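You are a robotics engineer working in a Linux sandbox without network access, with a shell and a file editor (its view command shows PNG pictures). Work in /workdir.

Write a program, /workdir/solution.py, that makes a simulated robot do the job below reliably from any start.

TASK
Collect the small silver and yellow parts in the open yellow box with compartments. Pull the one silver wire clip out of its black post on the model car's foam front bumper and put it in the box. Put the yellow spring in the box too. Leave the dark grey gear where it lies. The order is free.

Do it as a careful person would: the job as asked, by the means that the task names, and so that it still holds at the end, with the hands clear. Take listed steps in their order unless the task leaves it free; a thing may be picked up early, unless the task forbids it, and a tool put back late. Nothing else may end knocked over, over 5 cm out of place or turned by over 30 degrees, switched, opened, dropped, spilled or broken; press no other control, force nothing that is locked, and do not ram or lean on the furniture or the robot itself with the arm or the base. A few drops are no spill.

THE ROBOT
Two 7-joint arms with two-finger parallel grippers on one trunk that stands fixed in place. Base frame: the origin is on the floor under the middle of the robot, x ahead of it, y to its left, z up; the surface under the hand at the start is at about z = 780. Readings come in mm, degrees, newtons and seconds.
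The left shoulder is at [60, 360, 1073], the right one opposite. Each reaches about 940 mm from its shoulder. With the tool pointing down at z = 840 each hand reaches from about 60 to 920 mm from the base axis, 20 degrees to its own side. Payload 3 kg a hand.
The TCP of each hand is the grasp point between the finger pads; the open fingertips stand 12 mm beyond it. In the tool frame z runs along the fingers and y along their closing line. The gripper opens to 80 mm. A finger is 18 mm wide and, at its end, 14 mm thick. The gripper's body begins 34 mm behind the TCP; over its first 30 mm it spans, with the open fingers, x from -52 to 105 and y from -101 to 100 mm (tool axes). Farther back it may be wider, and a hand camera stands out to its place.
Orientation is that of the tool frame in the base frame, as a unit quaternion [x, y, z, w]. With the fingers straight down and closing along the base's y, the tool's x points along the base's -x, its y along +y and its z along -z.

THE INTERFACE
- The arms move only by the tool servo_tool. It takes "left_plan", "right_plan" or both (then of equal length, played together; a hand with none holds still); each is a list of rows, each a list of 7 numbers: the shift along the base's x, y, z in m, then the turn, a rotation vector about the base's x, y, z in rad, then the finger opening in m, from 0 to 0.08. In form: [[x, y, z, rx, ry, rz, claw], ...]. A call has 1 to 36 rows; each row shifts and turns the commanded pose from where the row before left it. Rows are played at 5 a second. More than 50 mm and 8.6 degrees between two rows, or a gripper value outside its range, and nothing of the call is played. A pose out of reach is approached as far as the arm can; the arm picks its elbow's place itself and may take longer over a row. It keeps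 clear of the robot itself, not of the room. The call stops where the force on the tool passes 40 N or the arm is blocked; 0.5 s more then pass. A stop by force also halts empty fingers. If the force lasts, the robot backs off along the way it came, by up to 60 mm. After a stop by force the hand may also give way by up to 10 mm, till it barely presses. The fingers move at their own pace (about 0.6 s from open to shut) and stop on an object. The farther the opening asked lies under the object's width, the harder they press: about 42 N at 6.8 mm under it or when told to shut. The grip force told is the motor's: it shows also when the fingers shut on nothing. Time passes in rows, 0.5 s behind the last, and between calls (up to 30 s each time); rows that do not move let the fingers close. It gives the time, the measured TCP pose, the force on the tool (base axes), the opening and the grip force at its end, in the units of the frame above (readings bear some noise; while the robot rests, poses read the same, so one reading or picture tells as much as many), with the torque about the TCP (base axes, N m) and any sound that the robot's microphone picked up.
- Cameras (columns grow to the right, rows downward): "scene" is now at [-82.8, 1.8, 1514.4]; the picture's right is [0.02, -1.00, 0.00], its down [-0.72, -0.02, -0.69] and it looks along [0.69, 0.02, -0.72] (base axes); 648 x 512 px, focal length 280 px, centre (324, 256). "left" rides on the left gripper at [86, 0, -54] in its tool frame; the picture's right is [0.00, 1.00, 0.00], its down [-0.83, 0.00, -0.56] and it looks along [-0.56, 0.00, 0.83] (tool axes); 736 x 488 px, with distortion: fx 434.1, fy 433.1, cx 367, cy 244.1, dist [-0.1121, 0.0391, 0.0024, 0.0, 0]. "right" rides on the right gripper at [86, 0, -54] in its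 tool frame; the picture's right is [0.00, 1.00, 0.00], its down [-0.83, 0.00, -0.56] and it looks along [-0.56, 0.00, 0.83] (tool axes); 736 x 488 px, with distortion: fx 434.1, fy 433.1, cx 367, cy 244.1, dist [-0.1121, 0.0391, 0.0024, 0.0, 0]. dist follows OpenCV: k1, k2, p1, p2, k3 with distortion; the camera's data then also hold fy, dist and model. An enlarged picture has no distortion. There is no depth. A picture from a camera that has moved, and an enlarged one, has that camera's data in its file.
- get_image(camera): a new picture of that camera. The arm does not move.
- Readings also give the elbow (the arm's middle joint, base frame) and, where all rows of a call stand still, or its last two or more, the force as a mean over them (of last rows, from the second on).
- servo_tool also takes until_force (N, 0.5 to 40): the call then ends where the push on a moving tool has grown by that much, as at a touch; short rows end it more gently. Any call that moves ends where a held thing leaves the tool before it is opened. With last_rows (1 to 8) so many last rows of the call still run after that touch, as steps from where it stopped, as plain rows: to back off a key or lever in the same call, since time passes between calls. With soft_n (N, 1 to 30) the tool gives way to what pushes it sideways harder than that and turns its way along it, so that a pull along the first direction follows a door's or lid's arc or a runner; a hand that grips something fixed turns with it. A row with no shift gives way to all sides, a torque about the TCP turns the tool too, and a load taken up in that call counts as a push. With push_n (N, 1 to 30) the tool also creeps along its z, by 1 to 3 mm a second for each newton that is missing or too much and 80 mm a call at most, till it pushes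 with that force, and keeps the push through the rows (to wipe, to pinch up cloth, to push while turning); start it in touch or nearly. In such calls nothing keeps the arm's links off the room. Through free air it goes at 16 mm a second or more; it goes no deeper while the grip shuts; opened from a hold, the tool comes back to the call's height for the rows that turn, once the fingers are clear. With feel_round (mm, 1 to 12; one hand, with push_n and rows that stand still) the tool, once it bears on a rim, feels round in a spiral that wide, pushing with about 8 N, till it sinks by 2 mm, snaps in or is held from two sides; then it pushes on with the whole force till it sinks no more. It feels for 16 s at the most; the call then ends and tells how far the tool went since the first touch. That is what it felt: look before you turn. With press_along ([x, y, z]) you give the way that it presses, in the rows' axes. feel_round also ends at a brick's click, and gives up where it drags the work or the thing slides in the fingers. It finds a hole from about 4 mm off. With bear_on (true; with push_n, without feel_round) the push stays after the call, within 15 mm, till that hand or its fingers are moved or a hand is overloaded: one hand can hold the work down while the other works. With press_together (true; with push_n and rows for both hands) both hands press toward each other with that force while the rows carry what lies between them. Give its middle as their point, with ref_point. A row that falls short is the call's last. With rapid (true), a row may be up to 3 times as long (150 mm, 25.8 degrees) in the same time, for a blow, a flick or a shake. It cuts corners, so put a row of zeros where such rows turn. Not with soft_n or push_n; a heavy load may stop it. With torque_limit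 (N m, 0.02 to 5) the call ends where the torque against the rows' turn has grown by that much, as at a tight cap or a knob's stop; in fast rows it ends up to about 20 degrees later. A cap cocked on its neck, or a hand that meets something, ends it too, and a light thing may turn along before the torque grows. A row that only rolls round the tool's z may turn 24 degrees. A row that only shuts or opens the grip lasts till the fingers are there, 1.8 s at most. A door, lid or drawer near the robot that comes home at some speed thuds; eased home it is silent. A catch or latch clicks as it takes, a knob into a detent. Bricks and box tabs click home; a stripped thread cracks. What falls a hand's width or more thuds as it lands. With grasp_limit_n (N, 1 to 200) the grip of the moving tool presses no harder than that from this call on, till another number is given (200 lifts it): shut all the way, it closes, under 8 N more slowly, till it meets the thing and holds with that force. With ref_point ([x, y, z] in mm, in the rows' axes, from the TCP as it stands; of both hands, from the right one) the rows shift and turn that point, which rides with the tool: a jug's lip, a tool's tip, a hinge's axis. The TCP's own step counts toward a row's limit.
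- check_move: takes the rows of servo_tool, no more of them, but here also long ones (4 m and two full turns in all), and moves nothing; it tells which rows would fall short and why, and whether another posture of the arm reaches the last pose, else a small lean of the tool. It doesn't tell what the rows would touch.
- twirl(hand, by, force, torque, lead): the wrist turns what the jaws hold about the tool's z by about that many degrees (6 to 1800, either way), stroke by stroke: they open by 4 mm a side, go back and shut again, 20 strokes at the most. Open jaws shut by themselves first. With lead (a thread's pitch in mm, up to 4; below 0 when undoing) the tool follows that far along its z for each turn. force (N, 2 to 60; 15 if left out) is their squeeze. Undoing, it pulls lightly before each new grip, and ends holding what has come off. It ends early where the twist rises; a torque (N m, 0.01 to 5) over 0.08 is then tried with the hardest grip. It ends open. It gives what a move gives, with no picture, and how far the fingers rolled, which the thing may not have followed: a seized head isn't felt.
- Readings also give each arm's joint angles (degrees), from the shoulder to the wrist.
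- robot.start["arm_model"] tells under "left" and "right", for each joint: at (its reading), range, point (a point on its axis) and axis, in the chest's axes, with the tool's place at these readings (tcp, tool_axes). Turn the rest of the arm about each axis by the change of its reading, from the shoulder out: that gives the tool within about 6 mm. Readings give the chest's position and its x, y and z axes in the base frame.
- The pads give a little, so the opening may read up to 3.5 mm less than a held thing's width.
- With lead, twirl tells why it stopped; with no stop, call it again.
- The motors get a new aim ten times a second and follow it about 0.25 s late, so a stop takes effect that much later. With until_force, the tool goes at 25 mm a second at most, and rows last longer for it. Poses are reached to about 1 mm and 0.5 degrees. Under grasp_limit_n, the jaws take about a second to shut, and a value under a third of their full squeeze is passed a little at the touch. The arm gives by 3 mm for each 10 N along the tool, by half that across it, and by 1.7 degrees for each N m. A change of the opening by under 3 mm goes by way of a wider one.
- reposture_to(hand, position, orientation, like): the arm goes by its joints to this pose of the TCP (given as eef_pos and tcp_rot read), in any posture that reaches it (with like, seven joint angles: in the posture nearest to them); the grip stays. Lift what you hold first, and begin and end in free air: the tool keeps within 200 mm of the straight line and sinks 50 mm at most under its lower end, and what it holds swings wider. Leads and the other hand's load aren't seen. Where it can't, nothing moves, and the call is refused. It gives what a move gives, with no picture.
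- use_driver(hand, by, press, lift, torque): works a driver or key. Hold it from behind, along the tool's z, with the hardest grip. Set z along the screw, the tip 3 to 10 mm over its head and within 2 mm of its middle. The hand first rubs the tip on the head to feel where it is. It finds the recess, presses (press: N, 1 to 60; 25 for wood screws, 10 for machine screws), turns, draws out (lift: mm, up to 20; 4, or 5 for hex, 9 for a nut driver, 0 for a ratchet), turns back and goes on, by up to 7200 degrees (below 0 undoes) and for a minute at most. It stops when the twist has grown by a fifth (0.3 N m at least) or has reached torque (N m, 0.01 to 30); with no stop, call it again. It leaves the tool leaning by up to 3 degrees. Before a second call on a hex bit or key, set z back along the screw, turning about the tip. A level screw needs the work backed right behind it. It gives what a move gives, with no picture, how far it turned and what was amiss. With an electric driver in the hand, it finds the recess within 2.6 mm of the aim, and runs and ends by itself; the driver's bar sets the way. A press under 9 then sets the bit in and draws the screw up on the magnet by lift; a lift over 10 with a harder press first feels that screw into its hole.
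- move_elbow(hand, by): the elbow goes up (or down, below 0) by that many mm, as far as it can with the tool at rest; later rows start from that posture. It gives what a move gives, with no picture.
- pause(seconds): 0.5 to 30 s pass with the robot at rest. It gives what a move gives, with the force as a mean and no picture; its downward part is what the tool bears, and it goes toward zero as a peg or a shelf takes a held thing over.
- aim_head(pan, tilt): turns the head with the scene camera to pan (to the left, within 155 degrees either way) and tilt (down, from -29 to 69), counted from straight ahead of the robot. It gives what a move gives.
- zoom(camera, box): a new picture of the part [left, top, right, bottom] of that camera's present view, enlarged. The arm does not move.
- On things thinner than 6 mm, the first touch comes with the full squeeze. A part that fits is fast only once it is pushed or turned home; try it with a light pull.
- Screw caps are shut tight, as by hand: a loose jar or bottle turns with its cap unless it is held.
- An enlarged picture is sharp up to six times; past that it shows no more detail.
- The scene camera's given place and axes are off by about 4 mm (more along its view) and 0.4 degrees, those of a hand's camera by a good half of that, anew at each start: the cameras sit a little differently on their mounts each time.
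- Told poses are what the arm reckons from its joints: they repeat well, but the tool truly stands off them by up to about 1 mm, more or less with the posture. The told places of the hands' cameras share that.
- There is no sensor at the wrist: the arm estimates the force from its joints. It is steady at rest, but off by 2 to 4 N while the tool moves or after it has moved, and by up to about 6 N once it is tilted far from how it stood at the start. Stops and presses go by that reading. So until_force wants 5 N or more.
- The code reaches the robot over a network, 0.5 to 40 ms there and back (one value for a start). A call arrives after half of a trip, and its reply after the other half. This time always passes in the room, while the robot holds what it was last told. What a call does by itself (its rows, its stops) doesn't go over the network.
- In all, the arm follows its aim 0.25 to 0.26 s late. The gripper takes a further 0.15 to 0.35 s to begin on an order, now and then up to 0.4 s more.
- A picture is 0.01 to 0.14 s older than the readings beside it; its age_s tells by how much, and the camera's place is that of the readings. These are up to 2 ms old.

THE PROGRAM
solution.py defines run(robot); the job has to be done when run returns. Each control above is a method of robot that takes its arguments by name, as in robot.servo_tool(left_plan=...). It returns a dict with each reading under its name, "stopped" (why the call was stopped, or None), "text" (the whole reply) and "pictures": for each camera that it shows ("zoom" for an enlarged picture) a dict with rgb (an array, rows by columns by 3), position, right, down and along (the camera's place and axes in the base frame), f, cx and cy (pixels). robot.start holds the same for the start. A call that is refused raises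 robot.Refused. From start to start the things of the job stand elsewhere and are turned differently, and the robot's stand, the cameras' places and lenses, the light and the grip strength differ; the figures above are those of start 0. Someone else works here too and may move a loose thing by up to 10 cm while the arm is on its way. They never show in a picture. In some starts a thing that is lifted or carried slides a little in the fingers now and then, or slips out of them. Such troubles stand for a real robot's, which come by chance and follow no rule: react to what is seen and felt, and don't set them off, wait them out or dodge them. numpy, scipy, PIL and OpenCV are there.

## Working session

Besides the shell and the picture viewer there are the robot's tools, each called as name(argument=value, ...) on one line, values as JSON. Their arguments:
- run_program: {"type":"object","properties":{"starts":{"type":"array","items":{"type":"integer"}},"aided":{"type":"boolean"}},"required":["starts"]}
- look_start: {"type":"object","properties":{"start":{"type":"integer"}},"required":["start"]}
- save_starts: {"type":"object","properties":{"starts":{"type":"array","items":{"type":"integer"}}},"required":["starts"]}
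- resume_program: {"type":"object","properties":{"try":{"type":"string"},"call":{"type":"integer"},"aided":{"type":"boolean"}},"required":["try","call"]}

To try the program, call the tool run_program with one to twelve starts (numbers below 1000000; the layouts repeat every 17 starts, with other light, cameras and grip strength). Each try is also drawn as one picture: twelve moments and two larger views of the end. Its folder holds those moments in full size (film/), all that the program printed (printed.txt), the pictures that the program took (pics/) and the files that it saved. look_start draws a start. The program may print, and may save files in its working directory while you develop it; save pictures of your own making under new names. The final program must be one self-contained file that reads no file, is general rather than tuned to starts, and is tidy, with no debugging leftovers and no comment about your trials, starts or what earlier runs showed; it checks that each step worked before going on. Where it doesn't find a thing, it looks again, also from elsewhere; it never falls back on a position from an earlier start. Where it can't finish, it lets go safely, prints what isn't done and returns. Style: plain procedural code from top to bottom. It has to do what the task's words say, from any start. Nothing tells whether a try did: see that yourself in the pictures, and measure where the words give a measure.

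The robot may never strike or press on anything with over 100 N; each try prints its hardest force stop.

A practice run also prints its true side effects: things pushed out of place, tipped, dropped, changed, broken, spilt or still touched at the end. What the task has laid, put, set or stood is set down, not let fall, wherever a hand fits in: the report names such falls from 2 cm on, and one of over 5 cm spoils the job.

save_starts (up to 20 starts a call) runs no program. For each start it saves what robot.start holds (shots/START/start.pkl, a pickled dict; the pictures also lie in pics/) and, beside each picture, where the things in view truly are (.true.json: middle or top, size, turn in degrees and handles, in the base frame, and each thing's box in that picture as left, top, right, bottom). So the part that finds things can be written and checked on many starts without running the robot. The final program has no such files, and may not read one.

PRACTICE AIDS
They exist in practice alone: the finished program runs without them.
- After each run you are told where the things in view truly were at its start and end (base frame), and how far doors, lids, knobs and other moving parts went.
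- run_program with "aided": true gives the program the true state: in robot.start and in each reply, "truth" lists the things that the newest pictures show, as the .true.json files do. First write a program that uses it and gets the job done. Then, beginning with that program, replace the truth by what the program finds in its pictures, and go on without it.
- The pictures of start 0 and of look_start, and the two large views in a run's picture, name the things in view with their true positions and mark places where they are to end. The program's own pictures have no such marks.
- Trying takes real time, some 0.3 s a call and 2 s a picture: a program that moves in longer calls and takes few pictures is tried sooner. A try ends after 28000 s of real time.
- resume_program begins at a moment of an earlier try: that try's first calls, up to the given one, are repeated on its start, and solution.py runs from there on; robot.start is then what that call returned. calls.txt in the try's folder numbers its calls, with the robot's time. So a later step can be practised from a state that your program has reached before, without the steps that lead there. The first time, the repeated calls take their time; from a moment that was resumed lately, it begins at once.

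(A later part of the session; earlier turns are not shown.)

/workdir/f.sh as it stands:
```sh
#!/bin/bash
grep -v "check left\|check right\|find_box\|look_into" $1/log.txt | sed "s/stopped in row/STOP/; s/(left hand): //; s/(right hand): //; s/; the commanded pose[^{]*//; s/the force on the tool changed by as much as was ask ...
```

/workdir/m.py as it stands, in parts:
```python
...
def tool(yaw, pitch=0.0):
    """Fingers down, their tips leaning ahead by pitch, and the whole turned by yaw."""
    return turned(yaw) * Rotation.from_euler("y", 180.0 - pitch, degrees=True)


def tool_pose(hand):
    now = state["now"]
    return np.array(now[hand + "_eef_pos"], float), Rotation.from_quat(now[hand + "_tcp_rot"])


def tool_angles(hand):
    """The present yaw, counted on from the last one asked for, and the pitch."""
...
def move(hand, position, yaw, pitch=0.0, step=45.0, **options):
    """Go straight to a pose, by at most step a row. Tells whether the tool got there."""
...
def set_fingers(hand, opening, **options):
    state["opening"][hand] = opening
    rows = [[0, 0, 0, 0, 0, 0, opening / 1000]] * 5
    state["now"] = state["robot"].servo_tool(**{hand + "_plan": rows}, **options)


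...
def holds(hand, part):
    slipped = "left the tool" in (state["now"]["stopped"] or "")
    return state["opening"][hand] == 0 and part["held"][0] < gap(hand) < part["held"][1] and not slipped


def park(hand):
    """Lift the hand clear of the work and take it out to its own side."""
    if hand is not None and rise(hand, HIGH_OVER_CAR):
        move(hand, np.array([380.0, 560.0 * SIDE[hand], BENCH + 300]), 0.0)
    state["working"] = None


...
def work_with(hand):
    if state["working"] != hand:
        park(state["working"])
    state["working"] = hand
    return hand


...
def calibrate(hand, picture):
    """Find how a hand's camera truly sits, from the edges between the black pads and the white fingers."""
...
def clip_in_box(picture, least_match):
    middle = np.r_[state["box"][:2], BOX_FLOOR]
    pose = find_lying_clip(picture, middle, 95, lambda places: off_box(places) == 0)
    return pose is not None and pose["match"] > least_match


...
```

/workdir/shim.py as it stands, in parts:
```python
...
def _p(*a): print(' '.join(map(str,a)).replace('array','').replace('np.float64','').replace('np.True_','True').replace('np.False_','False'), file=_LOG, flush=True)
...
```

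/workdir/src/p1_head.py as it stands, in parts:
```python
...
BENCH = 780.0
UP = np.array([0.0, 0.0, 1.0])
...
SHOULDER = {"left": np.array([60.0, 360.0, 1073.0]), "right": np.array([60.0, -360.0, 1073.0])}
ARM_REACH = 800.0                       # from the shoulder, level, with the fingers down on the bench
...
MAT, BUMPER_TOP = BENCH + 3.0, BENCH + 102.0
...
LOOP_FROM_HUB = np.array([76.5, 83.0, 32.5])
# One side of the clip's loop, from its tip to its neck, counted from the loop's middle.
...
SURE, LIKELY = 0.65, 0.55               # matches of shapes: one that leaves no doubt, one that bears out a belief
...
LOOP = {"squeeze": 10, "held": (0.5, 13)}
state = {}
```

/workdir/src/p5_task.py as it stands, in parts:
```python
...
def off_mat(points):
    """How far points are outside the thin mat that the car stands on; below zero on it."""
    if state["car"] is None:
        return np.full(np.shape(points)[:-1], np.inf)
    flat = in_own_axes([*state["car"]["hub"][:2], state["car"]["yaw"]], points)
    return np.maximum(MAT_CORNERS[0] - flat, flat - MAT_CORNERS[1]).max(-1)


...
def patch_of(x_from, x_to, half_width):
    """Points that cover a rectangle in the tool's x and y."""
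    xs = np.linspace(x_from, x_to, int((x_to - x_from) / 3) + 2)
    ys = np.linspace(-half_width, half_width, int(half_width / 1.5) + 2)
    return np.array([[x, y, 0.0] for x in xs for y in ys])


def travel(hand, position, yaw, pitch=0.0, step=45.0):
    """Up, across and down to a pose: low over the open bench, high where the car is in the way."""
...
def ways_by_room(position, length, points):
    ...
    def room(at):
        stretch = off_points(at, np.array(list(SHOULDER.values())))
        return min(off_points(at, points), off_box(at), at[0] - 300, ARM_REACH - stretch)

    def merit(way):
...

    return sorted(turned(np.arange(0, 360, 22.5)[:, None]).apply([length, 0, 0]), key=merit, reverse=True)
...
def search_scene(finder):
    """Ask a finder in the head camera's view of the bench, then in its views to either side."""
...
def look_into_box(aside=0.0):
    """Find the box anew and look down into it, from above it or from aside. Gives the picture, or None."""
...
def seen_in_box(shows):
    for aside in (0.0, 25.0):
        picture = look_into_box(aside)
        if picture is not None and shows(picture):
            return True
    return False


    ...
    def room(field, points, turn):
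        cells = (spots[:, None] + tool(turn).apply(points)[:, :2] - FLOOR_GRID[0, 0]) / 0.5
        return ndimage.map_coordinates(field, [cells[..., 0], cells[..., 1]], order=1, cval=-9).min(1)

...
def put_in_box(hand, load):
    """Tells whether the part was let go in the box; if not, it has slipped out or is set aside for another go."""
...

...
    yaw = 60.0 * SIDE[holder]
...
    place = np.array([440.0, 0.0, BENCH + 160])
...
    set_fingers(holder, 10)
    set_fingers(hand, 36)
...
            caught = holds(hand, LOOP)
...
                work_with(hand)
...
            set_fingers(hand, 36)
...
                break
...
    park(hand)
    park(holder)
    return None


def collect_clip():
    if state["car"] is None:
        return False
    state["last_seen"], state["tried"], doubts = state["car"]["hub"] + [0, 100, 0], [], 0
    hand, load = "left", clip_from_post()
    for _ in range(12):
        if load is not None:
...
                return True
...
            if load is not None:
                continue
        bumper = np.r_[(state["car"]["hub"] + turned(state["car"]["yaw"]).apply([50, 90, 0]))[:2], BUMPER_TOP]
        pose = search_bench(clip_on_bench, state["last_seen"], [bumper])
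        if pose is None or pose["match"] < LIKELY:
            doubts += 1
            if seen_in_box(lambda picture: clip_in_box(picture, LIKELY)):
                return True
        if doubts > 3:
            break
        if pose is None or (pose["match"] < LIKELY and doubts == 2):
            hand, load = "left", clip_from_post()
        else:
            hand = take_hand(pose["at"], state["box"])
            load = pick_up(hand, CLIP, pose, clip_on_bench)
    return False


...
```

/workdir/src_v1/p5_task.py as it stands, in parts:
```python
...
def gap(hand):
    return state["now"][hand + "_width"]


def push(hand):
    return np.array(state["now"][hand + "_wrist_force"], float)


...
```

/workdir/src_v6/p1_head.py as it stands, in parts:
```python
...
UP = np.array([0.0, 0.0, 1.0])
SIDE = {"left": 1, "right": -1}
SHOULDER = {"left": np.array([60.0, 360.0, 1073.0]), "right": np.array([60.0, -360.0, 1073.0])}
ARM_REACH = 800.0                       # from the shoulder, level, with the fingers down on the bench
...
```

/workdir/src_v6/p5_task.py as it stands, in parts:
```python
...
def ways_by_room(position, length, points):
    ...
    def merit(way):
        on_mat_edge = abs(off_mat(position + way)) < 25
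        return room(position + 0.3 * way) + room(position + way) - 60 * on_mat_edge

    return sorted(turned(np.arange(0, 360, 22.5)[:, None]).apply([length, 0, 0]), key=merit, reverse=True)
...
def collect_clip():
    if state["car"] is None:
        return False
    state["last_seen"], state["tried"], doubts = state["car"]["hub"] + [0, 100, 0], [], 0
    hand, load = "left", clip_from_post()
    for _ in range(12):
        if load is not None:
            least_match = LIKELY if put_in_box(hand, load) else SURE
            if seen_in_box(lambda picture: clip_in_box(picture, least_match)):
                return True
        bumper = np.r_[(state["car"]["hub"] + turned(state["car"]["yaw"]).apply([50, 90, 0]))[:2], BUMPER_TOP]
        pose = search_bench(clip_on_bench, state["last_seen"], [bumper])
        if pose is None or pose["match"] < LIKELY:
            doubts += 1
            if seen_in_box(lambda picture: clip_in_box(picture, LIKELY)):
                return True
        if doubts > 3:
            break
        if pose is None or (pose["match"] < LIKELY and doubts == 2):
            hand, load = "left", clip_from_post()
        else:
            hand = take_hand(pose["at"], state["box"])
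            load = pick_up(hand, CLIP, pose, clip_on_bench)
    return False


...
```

```bash
cd /workdir && python3 - <<'E'
p='src/p1_head.py'; s=open(p).read()
s=s.replace('''MAT_CORNERS = np.array([[-95.0, -600.0], [400.0, 310.0]])
''','''MAT_CORNERS = np.array([[-95.0, -600.0], [400.0, 310.0]])
SEAM = 60.0                             # from the mat's edge to the gap between the two bench tops
''')
open(p,'w').write(s)
p='src/p5_task.py'; s=open(p).read()
s=s.replace('''        on_mat_edge = abs(off_mat(position + way)) < 25
        return room(position + 0.3 * way) + room(position + way) - 60 * on_mat_edge
''','''        uneven = np.abs(off_mat(position + way) - np.array([0, SEAM])).min() < 22
        return room(position + 0.3 * way) + room(position + way) - 60 * uneven
''')
s=s.replace('''def collect_clip():
''','''def clip_from_finger(holder, load):
    """Pull the clip off with the other hand, if it has stayed wedged in a pad. Gives that hand's load, or None."""
    hand = OTHER[work_with(holder)]
    side = 1 if load["outline"][:, 0].mean() > 0 else -1    # where it sticks out, along the tool's x
    yaw = 60.0 * SIDE[holder]
    facing = (yaw, -45.0) if side > 0 else (yaw - 180 * SIDE[holder], 45.0)
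    place = np.array([440.0, 0.0, BENCH + 160])
    grasp = place + tool(*facing).apply([23 * side, 0, 10])
    clear = grasp + tool(yaw, 45).apply([0, 0, -50])
    set_fingers(holder, 10)
    set_fingers(hand, 36)
    if travel(holder, place, *facing) and travel(hand, clear, yaw, 45):
        for _ in range(7):
            if move(hand, grasp, yaw, 45, 5, until_force=5):
                set_fingers(hand, 0, grasp_limit_n=200)
            caught = holds(hand, LOOP)
            move(hand, clear, yaw, 45, 3)
            if holds(hand, LOOP):
                work_with(hand)
                return {"outline": patch_of(-6, 6, 6), "held": LOOP["held"], "tips": 20, "release": 15}
            set_fingers(hand, 36)
            if not caught:
                break
            state["last_seen"] = place
    park(hand)
    park(holder)
    return None


def collect_clip():
''')
s=s.replace('''            least_match = LIKELY if put_in_box(hand, load) else SURE
            if seen_in_box(lambda picture: clip_in_box(picture, least_match)):
                return True
''','''            lowered = put_in_box(hand, load)
            if seen_in_box(lambda picture: clip_in_box(picture, LIKELY if lowered else SURE)):
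                return True
            hand, load = OTHER[hand], clip_from_finger(hand, load) if lowered else None
            if load is not None:
                continue
''')
open(p,'w').write(s)
p='src/p1_head.py'; s=open(p).read()
s=s.replace('''SIDE = {"left": 1, "right": -1}
''','''SIDE, OTHER = {"left": 1, "right": -1}, {"left": "right", "right": "left"}
''')
open(p,'w').write(s)
E
cat > e_hand.py <<'E'
def true_of(name): return np.array(_T[name][0])
def rep(w):
    c=true_of('body clip')
    _p('RES',w,*[(h[0],gap(h),round(np.linalg.norm(push(h))),tool_pose(h)[1].inv().apply(c-tool_pose(h)[0])) for h in SIDE],c,_T['body clip'][1:3])
def run(robot):
    state.update(robot=robot, now=robot.start, mount={}, mount_error={}, yaw={'left':0.,'right':0.}, opening={'left':robot.start['left_width'],'right':80.}, car=None, box=None, pan=None, working='left', holder=None, nudges=0)
    for h in SIDE:
        state['yaw'][h]=tool_angles(h)[0]; calibrate(h, robot.get_image(camera=h)['pictures'][h]); state['mount_error'][h]=np.zeros(3)
    rep('start'); p,r=tool_pose('left'); x=r.inv().apply(true_of('body clip')-p)[0]
    state["car"] = search_scene(find_car); look_into_box()
    load=clip_from_finger('left', {'outline': patch_of(x-15,x+15,4)}); rep('after')
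    if load:
        _p('RES put', put_in_box('right', load)); _p('RES seen', seen_in_box(lambda p: clip_in_box(p, LIKELY))); rep('end')
    for holder in SIDE:
        for x in (-10,10):
            _p('RES empty', holder, x, clip_from_finger(holder, {'outline': patch_of(x-15,x+15,4)}))
E
./mk.sh e_hand.py; awk 'length>120{print FILENAME": "FNR}' src/*.py
```

```text
(no output)
```

resume_program(try="032_start3", call=228, aided=true)

```text
start 3: the program ran to its end; ended at 693 s after 109 calls; force stops 0; side effects: none; picture: runs/048_start3/film.png
truly, at the start (base frame, mm): front left body pad middle [840.0, 137.0, 922.0], turned to -0.0 degrees (shut -12.0, open 12.0); body clip middle [836.0, 137.0, 912.0], turned -90.0 degrees; parts tray middle [416.0, -99.0, 795.0], turned -144.0 degrees; shock spring middle [570.0, -160.0, 802.0], turned -90.0 degrees; rear left body pad middle [800.0, -334.0, 955.0], turned to -0.0 degrees (shut -12.0, open 12.0); rear left wheel nut middle [750.0, -276.0, 880.0], turned -90.0 degrees; rear left wheel hub middle [762.0, -276.0, 880.0], turned to 0.0 degrees (shut 0.0, open 360.0); rear left wheel middle [772.0, -276.0, 880.0], turned -90.0 degrees; rear left tyre warmer middle [772.0, -276.0, 879.0], turned -90.0 degrees; pinion gear middle [510.0, -260.0, 787.0], turned -90.0 degrees; front left wheel nut middle [750.0, 54.0, 880.0], turned -90.0 degrees; front left wheel hub middle [762.0, 54.0, 880.0], turned to -0.0 degrees (shut 0.0, open 360.0); front left wheel middle [772.0, 54.0, 880.0], turned -90.0 degrees; front left tyre warmer middle [772.0, 54.0, 879.0], turned -90.0 degrees; dry grass stalk middle [697.0, -347.0, 784.0], turned -112.0 degrees; front left steering knuckle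 middle [782.0, 54.0, 882.0], turned to 0.0 degrees (shut -18.0, open 18.0)
truly, at the end (base frame, mm): body clip middle [440.0, -132.0, 788.0], turned 160.0 degrees; parts tray middle [416.0, -99.0, 795.0], turned -144.0 degrees; shock spring middle [570.0, -160.0, 802.0], turned -90.0 degrees; microfibre cloth middle [511.0, 779.0, 783.0], its own corners [[334.0, 937.0, 783.0], [355.0, 614.0, 784.0], [677.0, 628.0, 783.0], [657.0, 950.0, 785.0]], 100% lying open; hex driver middle [747.0, -584.0, 792.0], turned 4.0 degrees; hex driver middle [750.0, -552.0, 792.0], turned 1.0 degrees; pinion gear middle [510.0, -260.0, 787.0], turned -90.0 degrees; hex driver middle [753.0, -520.0, 792.0], turned -2.0 degrees
truly, parts that move: front left body pad turns from -12 (shut) to 12 (open) degrees: -0 at the start, -0 to 2.3 on the way, 2.3 at the end; rear left body pad turns from -12 (shut) to 12 (open) degrees: -0 at the start, -0 to -0 on the way, -0 at the end; rear left wheel hub turns from 0 (shut) to 360 (open) degrees: 0 at the start, 0 to 0 on the way, 0 at the end; front left wheel hub turns from 0 (shut) to 360 (open) degrees: -0 at the start, -0 to -0 on the way, -0 at the end; front left steering knuckle turns from -18 (shut) to 18 (open) degrees: 0 at the start, 0 to 0 on the way, 0 at the end; motor fan rotor turns from 0 (shut) to 360 (open) degrees: -0 at the start, -0 to -0 on the way, -0 at the end; left battery strap turns from 0 (shut) to 100 (open) degrees: -0 at the start, -0 to -0 on the way, -0 at the end
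```

```bash
cd /workdir && r=$(ls -d runs/* | tail -1); echo $r; ./f.sh $r 0 200 150 | grep -v "match_clip\|look \|fit_wheel" | sed 's/{.*//' | tail -95
```

```text
runs/048_start3
#19 t459.8 r n5 [428.5, -20.3, 950.2] F [-0.1, -2.6, 4.9] w 0.8 30.7 q7 -54.3 
#20 t463.1 r n25 [419.8, -36.0, 968.0] F [0.3, -0.3, 2.5] w 0.0 24.4 q7 -53.0 STOP 15 the held thing left the tool
#21 t465.1 r n5 [419.9, -36.0, 967.9] F [0.5, 0.3, 3.8] w 35.9 0.0 q7 -53.0 
#22 t466.8 r n6 [428.1, -20.5, 949.1] F [1.4, 1.7, 0.3] w 35.9 0.0 q7 -53.2 
#23 t468.7 r n5 [428.2, -20.7, 949.0] F [1.3, 1.5, 0.5] w 0.8 31.5 q7 -53.2 
#24 t472.0 r n25 [420.6, -36.2, 967.6] F [2.0, -1.1, 2.9] w 0.0 24.4 q7 -52.0 STOP 14 the held thing left the tool
#25 t474.0 r n5 [420.6, -36.0, 967.7] F [2.8, 0.1, 1.1] w 35.9 0.0 q7 -52.0 
#26 t475.7 r n6 [428.5, -19.8, 948.8] F [0.3, 0.3, 0.7] w 35.9 0.1 q7 -52.5 
#27 t477.6 r n5 [428.4, -19.8, 948.5] F [0.1, 0.8, 2.2] w 0.8 31.2 q7 -52.6 
#28 t481.0 r n26 [419.9, -36.2, 967.5] F [1.9, 0.2, 1.4] w 0.0 23.7 q7 -51.5 STOP 15 the held thing left the tool
#29 t482.9 r n5 [419.9, -36.1, 967.4] F [2.2, 0.6, 1.0] w 35.9 0.0 q7 -51.5 
#30 t484.7 r n6 [427.6, -21.2, 949.7] F [0.8, 0.2, 1.1] w 35.9 0.0 q7 -51.7 
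#31 t486.6 r n5 [427.5, -21.1, 949.6] F [0.0, 2.0, 1.0] w 0.8 30.8 q7 -51.7 
#32 t490.0 r n25 [419.0, -37.5, 968.8] F [1.4, 0.6, 0.6] w 0.0 23.5 q7 -50.7 STOP 15 the held thing left the tool
#33 t492.1 r n5 [419.0, -37.3, 968.7] F [0.7, 1.0, 1.3] w 35.9 0.0 q7 -50.8 
#34 t493.9 r n6 [427.7, -20.4, 948.7] F [1.3, 0.2, 1.5] w 35.9 0.1 q7 -51.1 
#35 t495.8 r n5 [428.2, -20.1, 948.5] F [1.1, -0.5, 0.8] w 0.8 30.8 q7 -51.1 
#36 t499.4 r n26 [417.7, -38.4, 970.1] F [2.5, 2.5, -0.2] w 0.0 24.4 q7 -50.0 STOP 16 the held thing left the tool
#37 t501.5 r n5 [417.8, -38.3, 970.1] F [1.6, 2.2, 0.0] w 35.9 0.0 q7 -50.0 
#38 t503.3 r n6 [428.8, -19.4, 948.6] F [2.5, 0.4, 1.5] w 35.9 0.0 q7 -50.4 
#39 t505.6 r n5 [428.5, -19.2, 948.5] F [1.3, -0.3, 2.3] w 1.2 30.9 q7 -50.4 
#40 t509.3 r n26 [418.3, -39.5, 970.8] F [2.0, 0.3, -0.6] w 0.0 24.2 q7 -49.4 STOP 16 the held thing left the tool
#41 t511.4 r n5 [418.4, -39.4, 970.8] F [1.3, 0.2, -0.4] w 35.9 0.0 q7 -49.4 
#42 t513.4 r n7 [427.7, -20.3, 948.8] F [0.9, 0.7, 2.0] w 35.9 0.1 q7 -49.7 
#43 t515.5 r n5 [427.3, -20.2, 948.8] F [-1.5, 1.2, 1.1] w 1.2 31.1 q7 -49.7 
#44 t521.0 r n25 [411.4, -50.8, 984.1] F [1.5, -0.9, 0.6] w 0.8 31.2 q7 -48.9 
#45 t522.1 l n2 [439.9, 3.2, 990.3] F [0.7, -0.9, -0.7] w 10.9 0.0 q7 -124.4 
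#46 t527.9 l n26 [380.3, 561.1, 1079.8] F [-0.3, 0.7, 0.5] w 10.9 0.1 q7 -32.6 
RES after (l, 10.9, 1, ([ -36.5, -600.5, 107.5])) (r, 0.8, 3, ([-0.1, 3.2, 14.6])) [414. -40. 975.] (-111.0, 56)
 plan_spot -> (([ 440.1, -119.8, 815.5]), (36.2)) 0.5s
#48 t530.7 r n11 [439.8, -120.6, 874.9] F [1.2, -1.1, 1.4] w 0.8 31.3 q7 -6.2 
#51 t532.8 r n2 [439.8, -120.3, 850.7] F [1.5, 0.6, 0.7] w 0.8 30.6 q7 -8.5 
#52 t535.1 r n9 [440.0, -119.6, 816.2] F [1.8, -1.8, 0.1] w 0.8 31.0 q7 -12.0 
#53 t537.0 r n5 [440.0, -119.7, 816.2] F [1.8, -1.9, 0.0] w 14.8 0.2 q7 -12.0 
#54 t538.8 r n6 [440.5, -120.0, 874.8] F [0.7, -0.3, 0.1] w 14.8 0.1 q7 -6.6 
 lower_into_box -> True 20.9s
RES put True
#56 t540.8 r n6 [446.9, -77.7, 995.2] F [-0.5, -1.1, 0.9] w 14.8 0.1 q7 -1.9 
 clip_in_box -> True 4.5s
RES seen True
RES end (l, 10.9, 1, ([ -61.4, -691.3, 295.1])) (r, 14.8, 2, ([-63.9, -40. , 200.5])) [ 440. -132. 788.] (160.0, 112)
#61 t548.0 r n17 [380.0, -559.6, 1079.8] F [1.1, 0.8, 0.5] w 14.8 0.0 q7 -6.6 
#62 t549.5 l n5 [380.4, 560.9, 1079.8] F [-1.2, -0.8, -0.4] w 10.9 0.1 q7 -32.6 
#63 t551.5 r n5 [380.0, -559.6, 1079.8] F [1.4, -0.3, 1.3] w 35.9 0.1 q7 -6.2 
#64 t557.2 l n26 [440.6, -0.6, 940.1] F [2.6, -2.1, -0.8] w 10.9 0.1 q7 -130.1 
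#65 t561.4 r n18 [410.1, -51.4, 985.1] F [1.3, 0.4, 1.4] w 35.9 0.1 q7 -8.9 
#66 t564.1 r n11 [428.7, -20.0, 948.0] F [1.1, -0.1, 2.1] w 35.9 0.1 q7 -17.0 
#67 t566.0 r n5 [428.8, -20.2, 948.0] F [0.8, 0.9, 1.7] w 0.0 24.3 q7 -17.0 
#68 t571.7 r n26 [410.7, -50.2, 984.9] F [0.7, 0.4, 1.1] w 0.0 24.2 q7 -5.3 
#69 t574.3 r n5 [410.7, -50.2, 984.9] F [0.3, 0.2, 1.3] w 35.9 0.1 q7 -5.3 
#70 t575.0 r n1 [410.7, -51.1, 990.2] F [0.2, 1.0, 1.3] w 35.9 0.1 q7 -5.2 
#71 t579.1 r n18 [379.6, -559.4, 1080.1] F [1.3, 0.2, 0.5] w 35.9 0.1 q7 -5.2 
#72 t580.0 l n2 [440.2, -0.5, 989.3] F [0.8, -2.6, 0.5] w 10.9 0.0 q7 -123.9 
#73 t585.8 l n26 [380.0, 560.5, 1080.5] F [1.5, -2.7, 1.3] w 10.9 0.1 q7 -31.8 
RES empty left -10 None
#74 t587.3 l n5 [380.0, 560.3, 1080.6] F [1.1, -2.0, 0.8] w 10.9 0.1 q7 -31.8 
#75 t588.9 r n5 [379.7, -559.3, 1080.1] F [1.6, 0.9, 1.0] w 35.9 0.1 q7 -5.2 
#76 t593.4 l n20 [439.9, -0.9, 940.1] F [0.5, -2.1, -1.1] w 10.9 0.0 q7 53.8 
#77 t597.5 r n18 [410.3, -50.8, 984.8] F [0.6, 0.4, 1.7] w 35.9 0.0 q7 -4.7 
#78 t600.2 r n11 [428.4, -20.1, 949.0] F [1.3, 0.1, 0.4] w 35.9 0.1 q7 -14.9 
#79 t602.2 r n5 [428.7, -20.3, 948.8] F [0.8, 0.2, 1.5] w 0.0 24.2 q7 -14.9 
#80 t607.9 r n26 [410.8, -50.2, 985.1] F [1.1, 0.4, 1.3] w 0.0 24.2 q7 -5.2 
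#81 t609.8 r n5 [410.8, -50.3, 985.1] F [1.1, 0.7, 1.3] w 35.9 0.0 q7 -5.2 
#82 t610.6 r n1 [410.6, -50.7, 990.8] F [1.1, 0.7, 1.0] w 35.9 0.0 q7 -5.0 
#83 t614.7 r n18 [379.8, -559.9, 1079.1] F [0.7, 2.5, 0.3] w 35.9 0.1 q7 -3.9 
#84 t615.6 l n2 [440.0, 0.2, 989.6] F [1.5, -0.5, -1.3] w 10.9 0.0 q7 57.5 
#85 t620.1 l n20 [380.1, 559.5, 1080.5] F [1.5, -0.9, -0.2] w 10.9 0.1 q7 -30.5 
RES empty left 10 None
#86 t622.1 r n5 [379.8, -559.7, 1079.1] F [0.2, 1.0, 1.3] w 10.1 0.1 q7 -3.9 
#87 t624.0 l n5 [380.2, 559.2, 1080.6] F [0.2, -2.5, 0.2] w 35.9 0.0 q7 -30.4 
#88 t629.7 r n26 [439.6, -0.2, 940.5] F [-0.1, 1.2, 1.9] w 10.1 0.0 q7 -72.0 
#89 t634.0 l n18 [411.4, 50.9, 984.7] F [-0.1, -1.6, 0.4] w 35.9 0.0 q7 -124.9 
#90 t636.6 l n10 [427.5, 20.0, 948.1] F [-0.3, -2.3, -0.2] w 35.9 0.1 q7 -134.4 
#91 t638.7 l n5 [427.5, 20.0, 948.2] F [-1.5, -2.5, -0.6] w 0.0 24.0 q7 -134.4 
#92 t644.4 l n26 [410.7, 50.3, 984.5] F [-0.3, -0.9, 0.5] w 0.0 23.8 q7 -128.2 
#93 t646.3 l n5 [410.7, 50.3, 984.5] F [0.0, -1.2, 0.6] w 35.9 0.1 q7 -128.2 
#94 t647.1 l n1 [410.5, 51.5, 990.1] F [-0.9, -2.1, -0.5] w 35.9 0.0 q7 -125.5 
#95 t651.4 l n18 [379.7, 559.9, 1079.9] F [2.4, -0.9, -0.3] w 35.9 0.0 q7 -31.7 
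#96 t652.3 r n2 [440.3, -0.1, 989.7] F [0.3, -0.7, 1.3] w 10.1 0.0 q7 -69.8 
#97 t658.1 r n26 [379.4, -559.7, 1080.1] F [1.9, -0.1, 0.5] w 10.1 0.0 q7 -3.8 
RES empty right -10 None
#98 t659.6 r n5 [379.3, -559.7, 1080.1] F [1.5, -0.9, 0.6] w 10.1 0.1 q7 -3.9 
#99 t661.1 l n5 [379.8, 559.6, 1080.0] F [1.1, -1.8, 1.6] w 35.9 0.1 q7 -31.7 
#100 t665.7 r n20 [439.2, -0.7, 939.8] F [1.4, 0.2, 1.6] w 10.1 0.0 q7 49.0 
#101 t669.9 l n18 [411.0, 50.4, 985.1] F [-0.2, -1.6, -0.9] w 35.9 0.0 q7 -125.1 
#102 t672.6 l n11 [428.9, 21.5, 948.6] F [-1.9, -1.8, -0.1] w 35.9 0.1 q7 -134.1 
#103 t674.7 l n5 [428.9, 21.5, 948.7] F [-1.1, -1.5, -0.5] w 0.0 24.2 q7 -134.1 
#104 t680.3 l n25 [410.5, 50.2, 984.4] F [0.4, -2.3, -1.5] w 0.0 24.6 q7 -124.2 
#105 t682.4 l n5 [410.5, 50.2, 984.4] F [-0.5, -3.1, -1.7] w 35.9 0.1 q7 -124.2 
#106 t683.1 l n1 [410.5, 50.1, 990.0] F [-0.2, -0.9, 0.4] w 35.9 0.1 q7 -121.5 
#107 t687.3 l n18 [379.9, 560.6, 1080.1] F [-1.6, -2.6, 1.4] w 35.9 0.1 q7 -32.0 
#108 t688.2 r n2 [440.1, -0.7, 990.3] F [0.7, -0.3, 1.8] w 10.1 0.1 q7 54.7 
#109 t692.5 r n19 [379.8, -560.0, 1079.8] F [2.0, -0.6, 2.3] w 10.1 0.0 q7 -2.8 
RES empty right 10 None
END 
```

```bash
cd /workdir && python3 - <<'E'
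p='src/p5_task.py'; s=open(p).read()
s=s.replace('''        for _ in range(7):
            if move(hand, grasp, yaw, 45''','''        for _ in range(10):             # a pull that slides off still draws it out a little
            if move(hand, grasp, yaw, 45''')
s=s.replace('''            hand, load = OTHER[hand], clip_from_finger(hand, load) if lowered else None
            if load is not None:
                continue
''','''            load = clip_from_finger(hand, load) if lowered else None
            if load is not None:
                hand = OTHER[hand]
                continue
''')
open(p,'w').write(s)
E
./build.sh final && awk 'length>120{print FILENAME": "FNR}' solution.py; python3 - <<'E'
import ast,re
s=open('/workdir/solution.py').read(); t=ast.parse(s)
names=[]
for n in t.body:
    if isinstance(n,ast.FunctionDef): names.append(n.name)
    if isinstance(n,ast.Assign):
        for g in n.targets: names+= [x.id for x in ast.walk(g) if isinstance(x,ast.Name)]
print('unused:',[n for n in names if len(re.findall(r'\b'+n+r'\b',s))<2]); print(len(s.split('\n')), 'lines;', 'open(' in s, 'truth' in s)
E
rm -rf src_v7; cp -r src src_v7; md5sum solution.py
```

```text
unused: ['run']
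1277 lines; False False
cc789b5d7f1ef15ccb202986a1727f4b  solution.py
```

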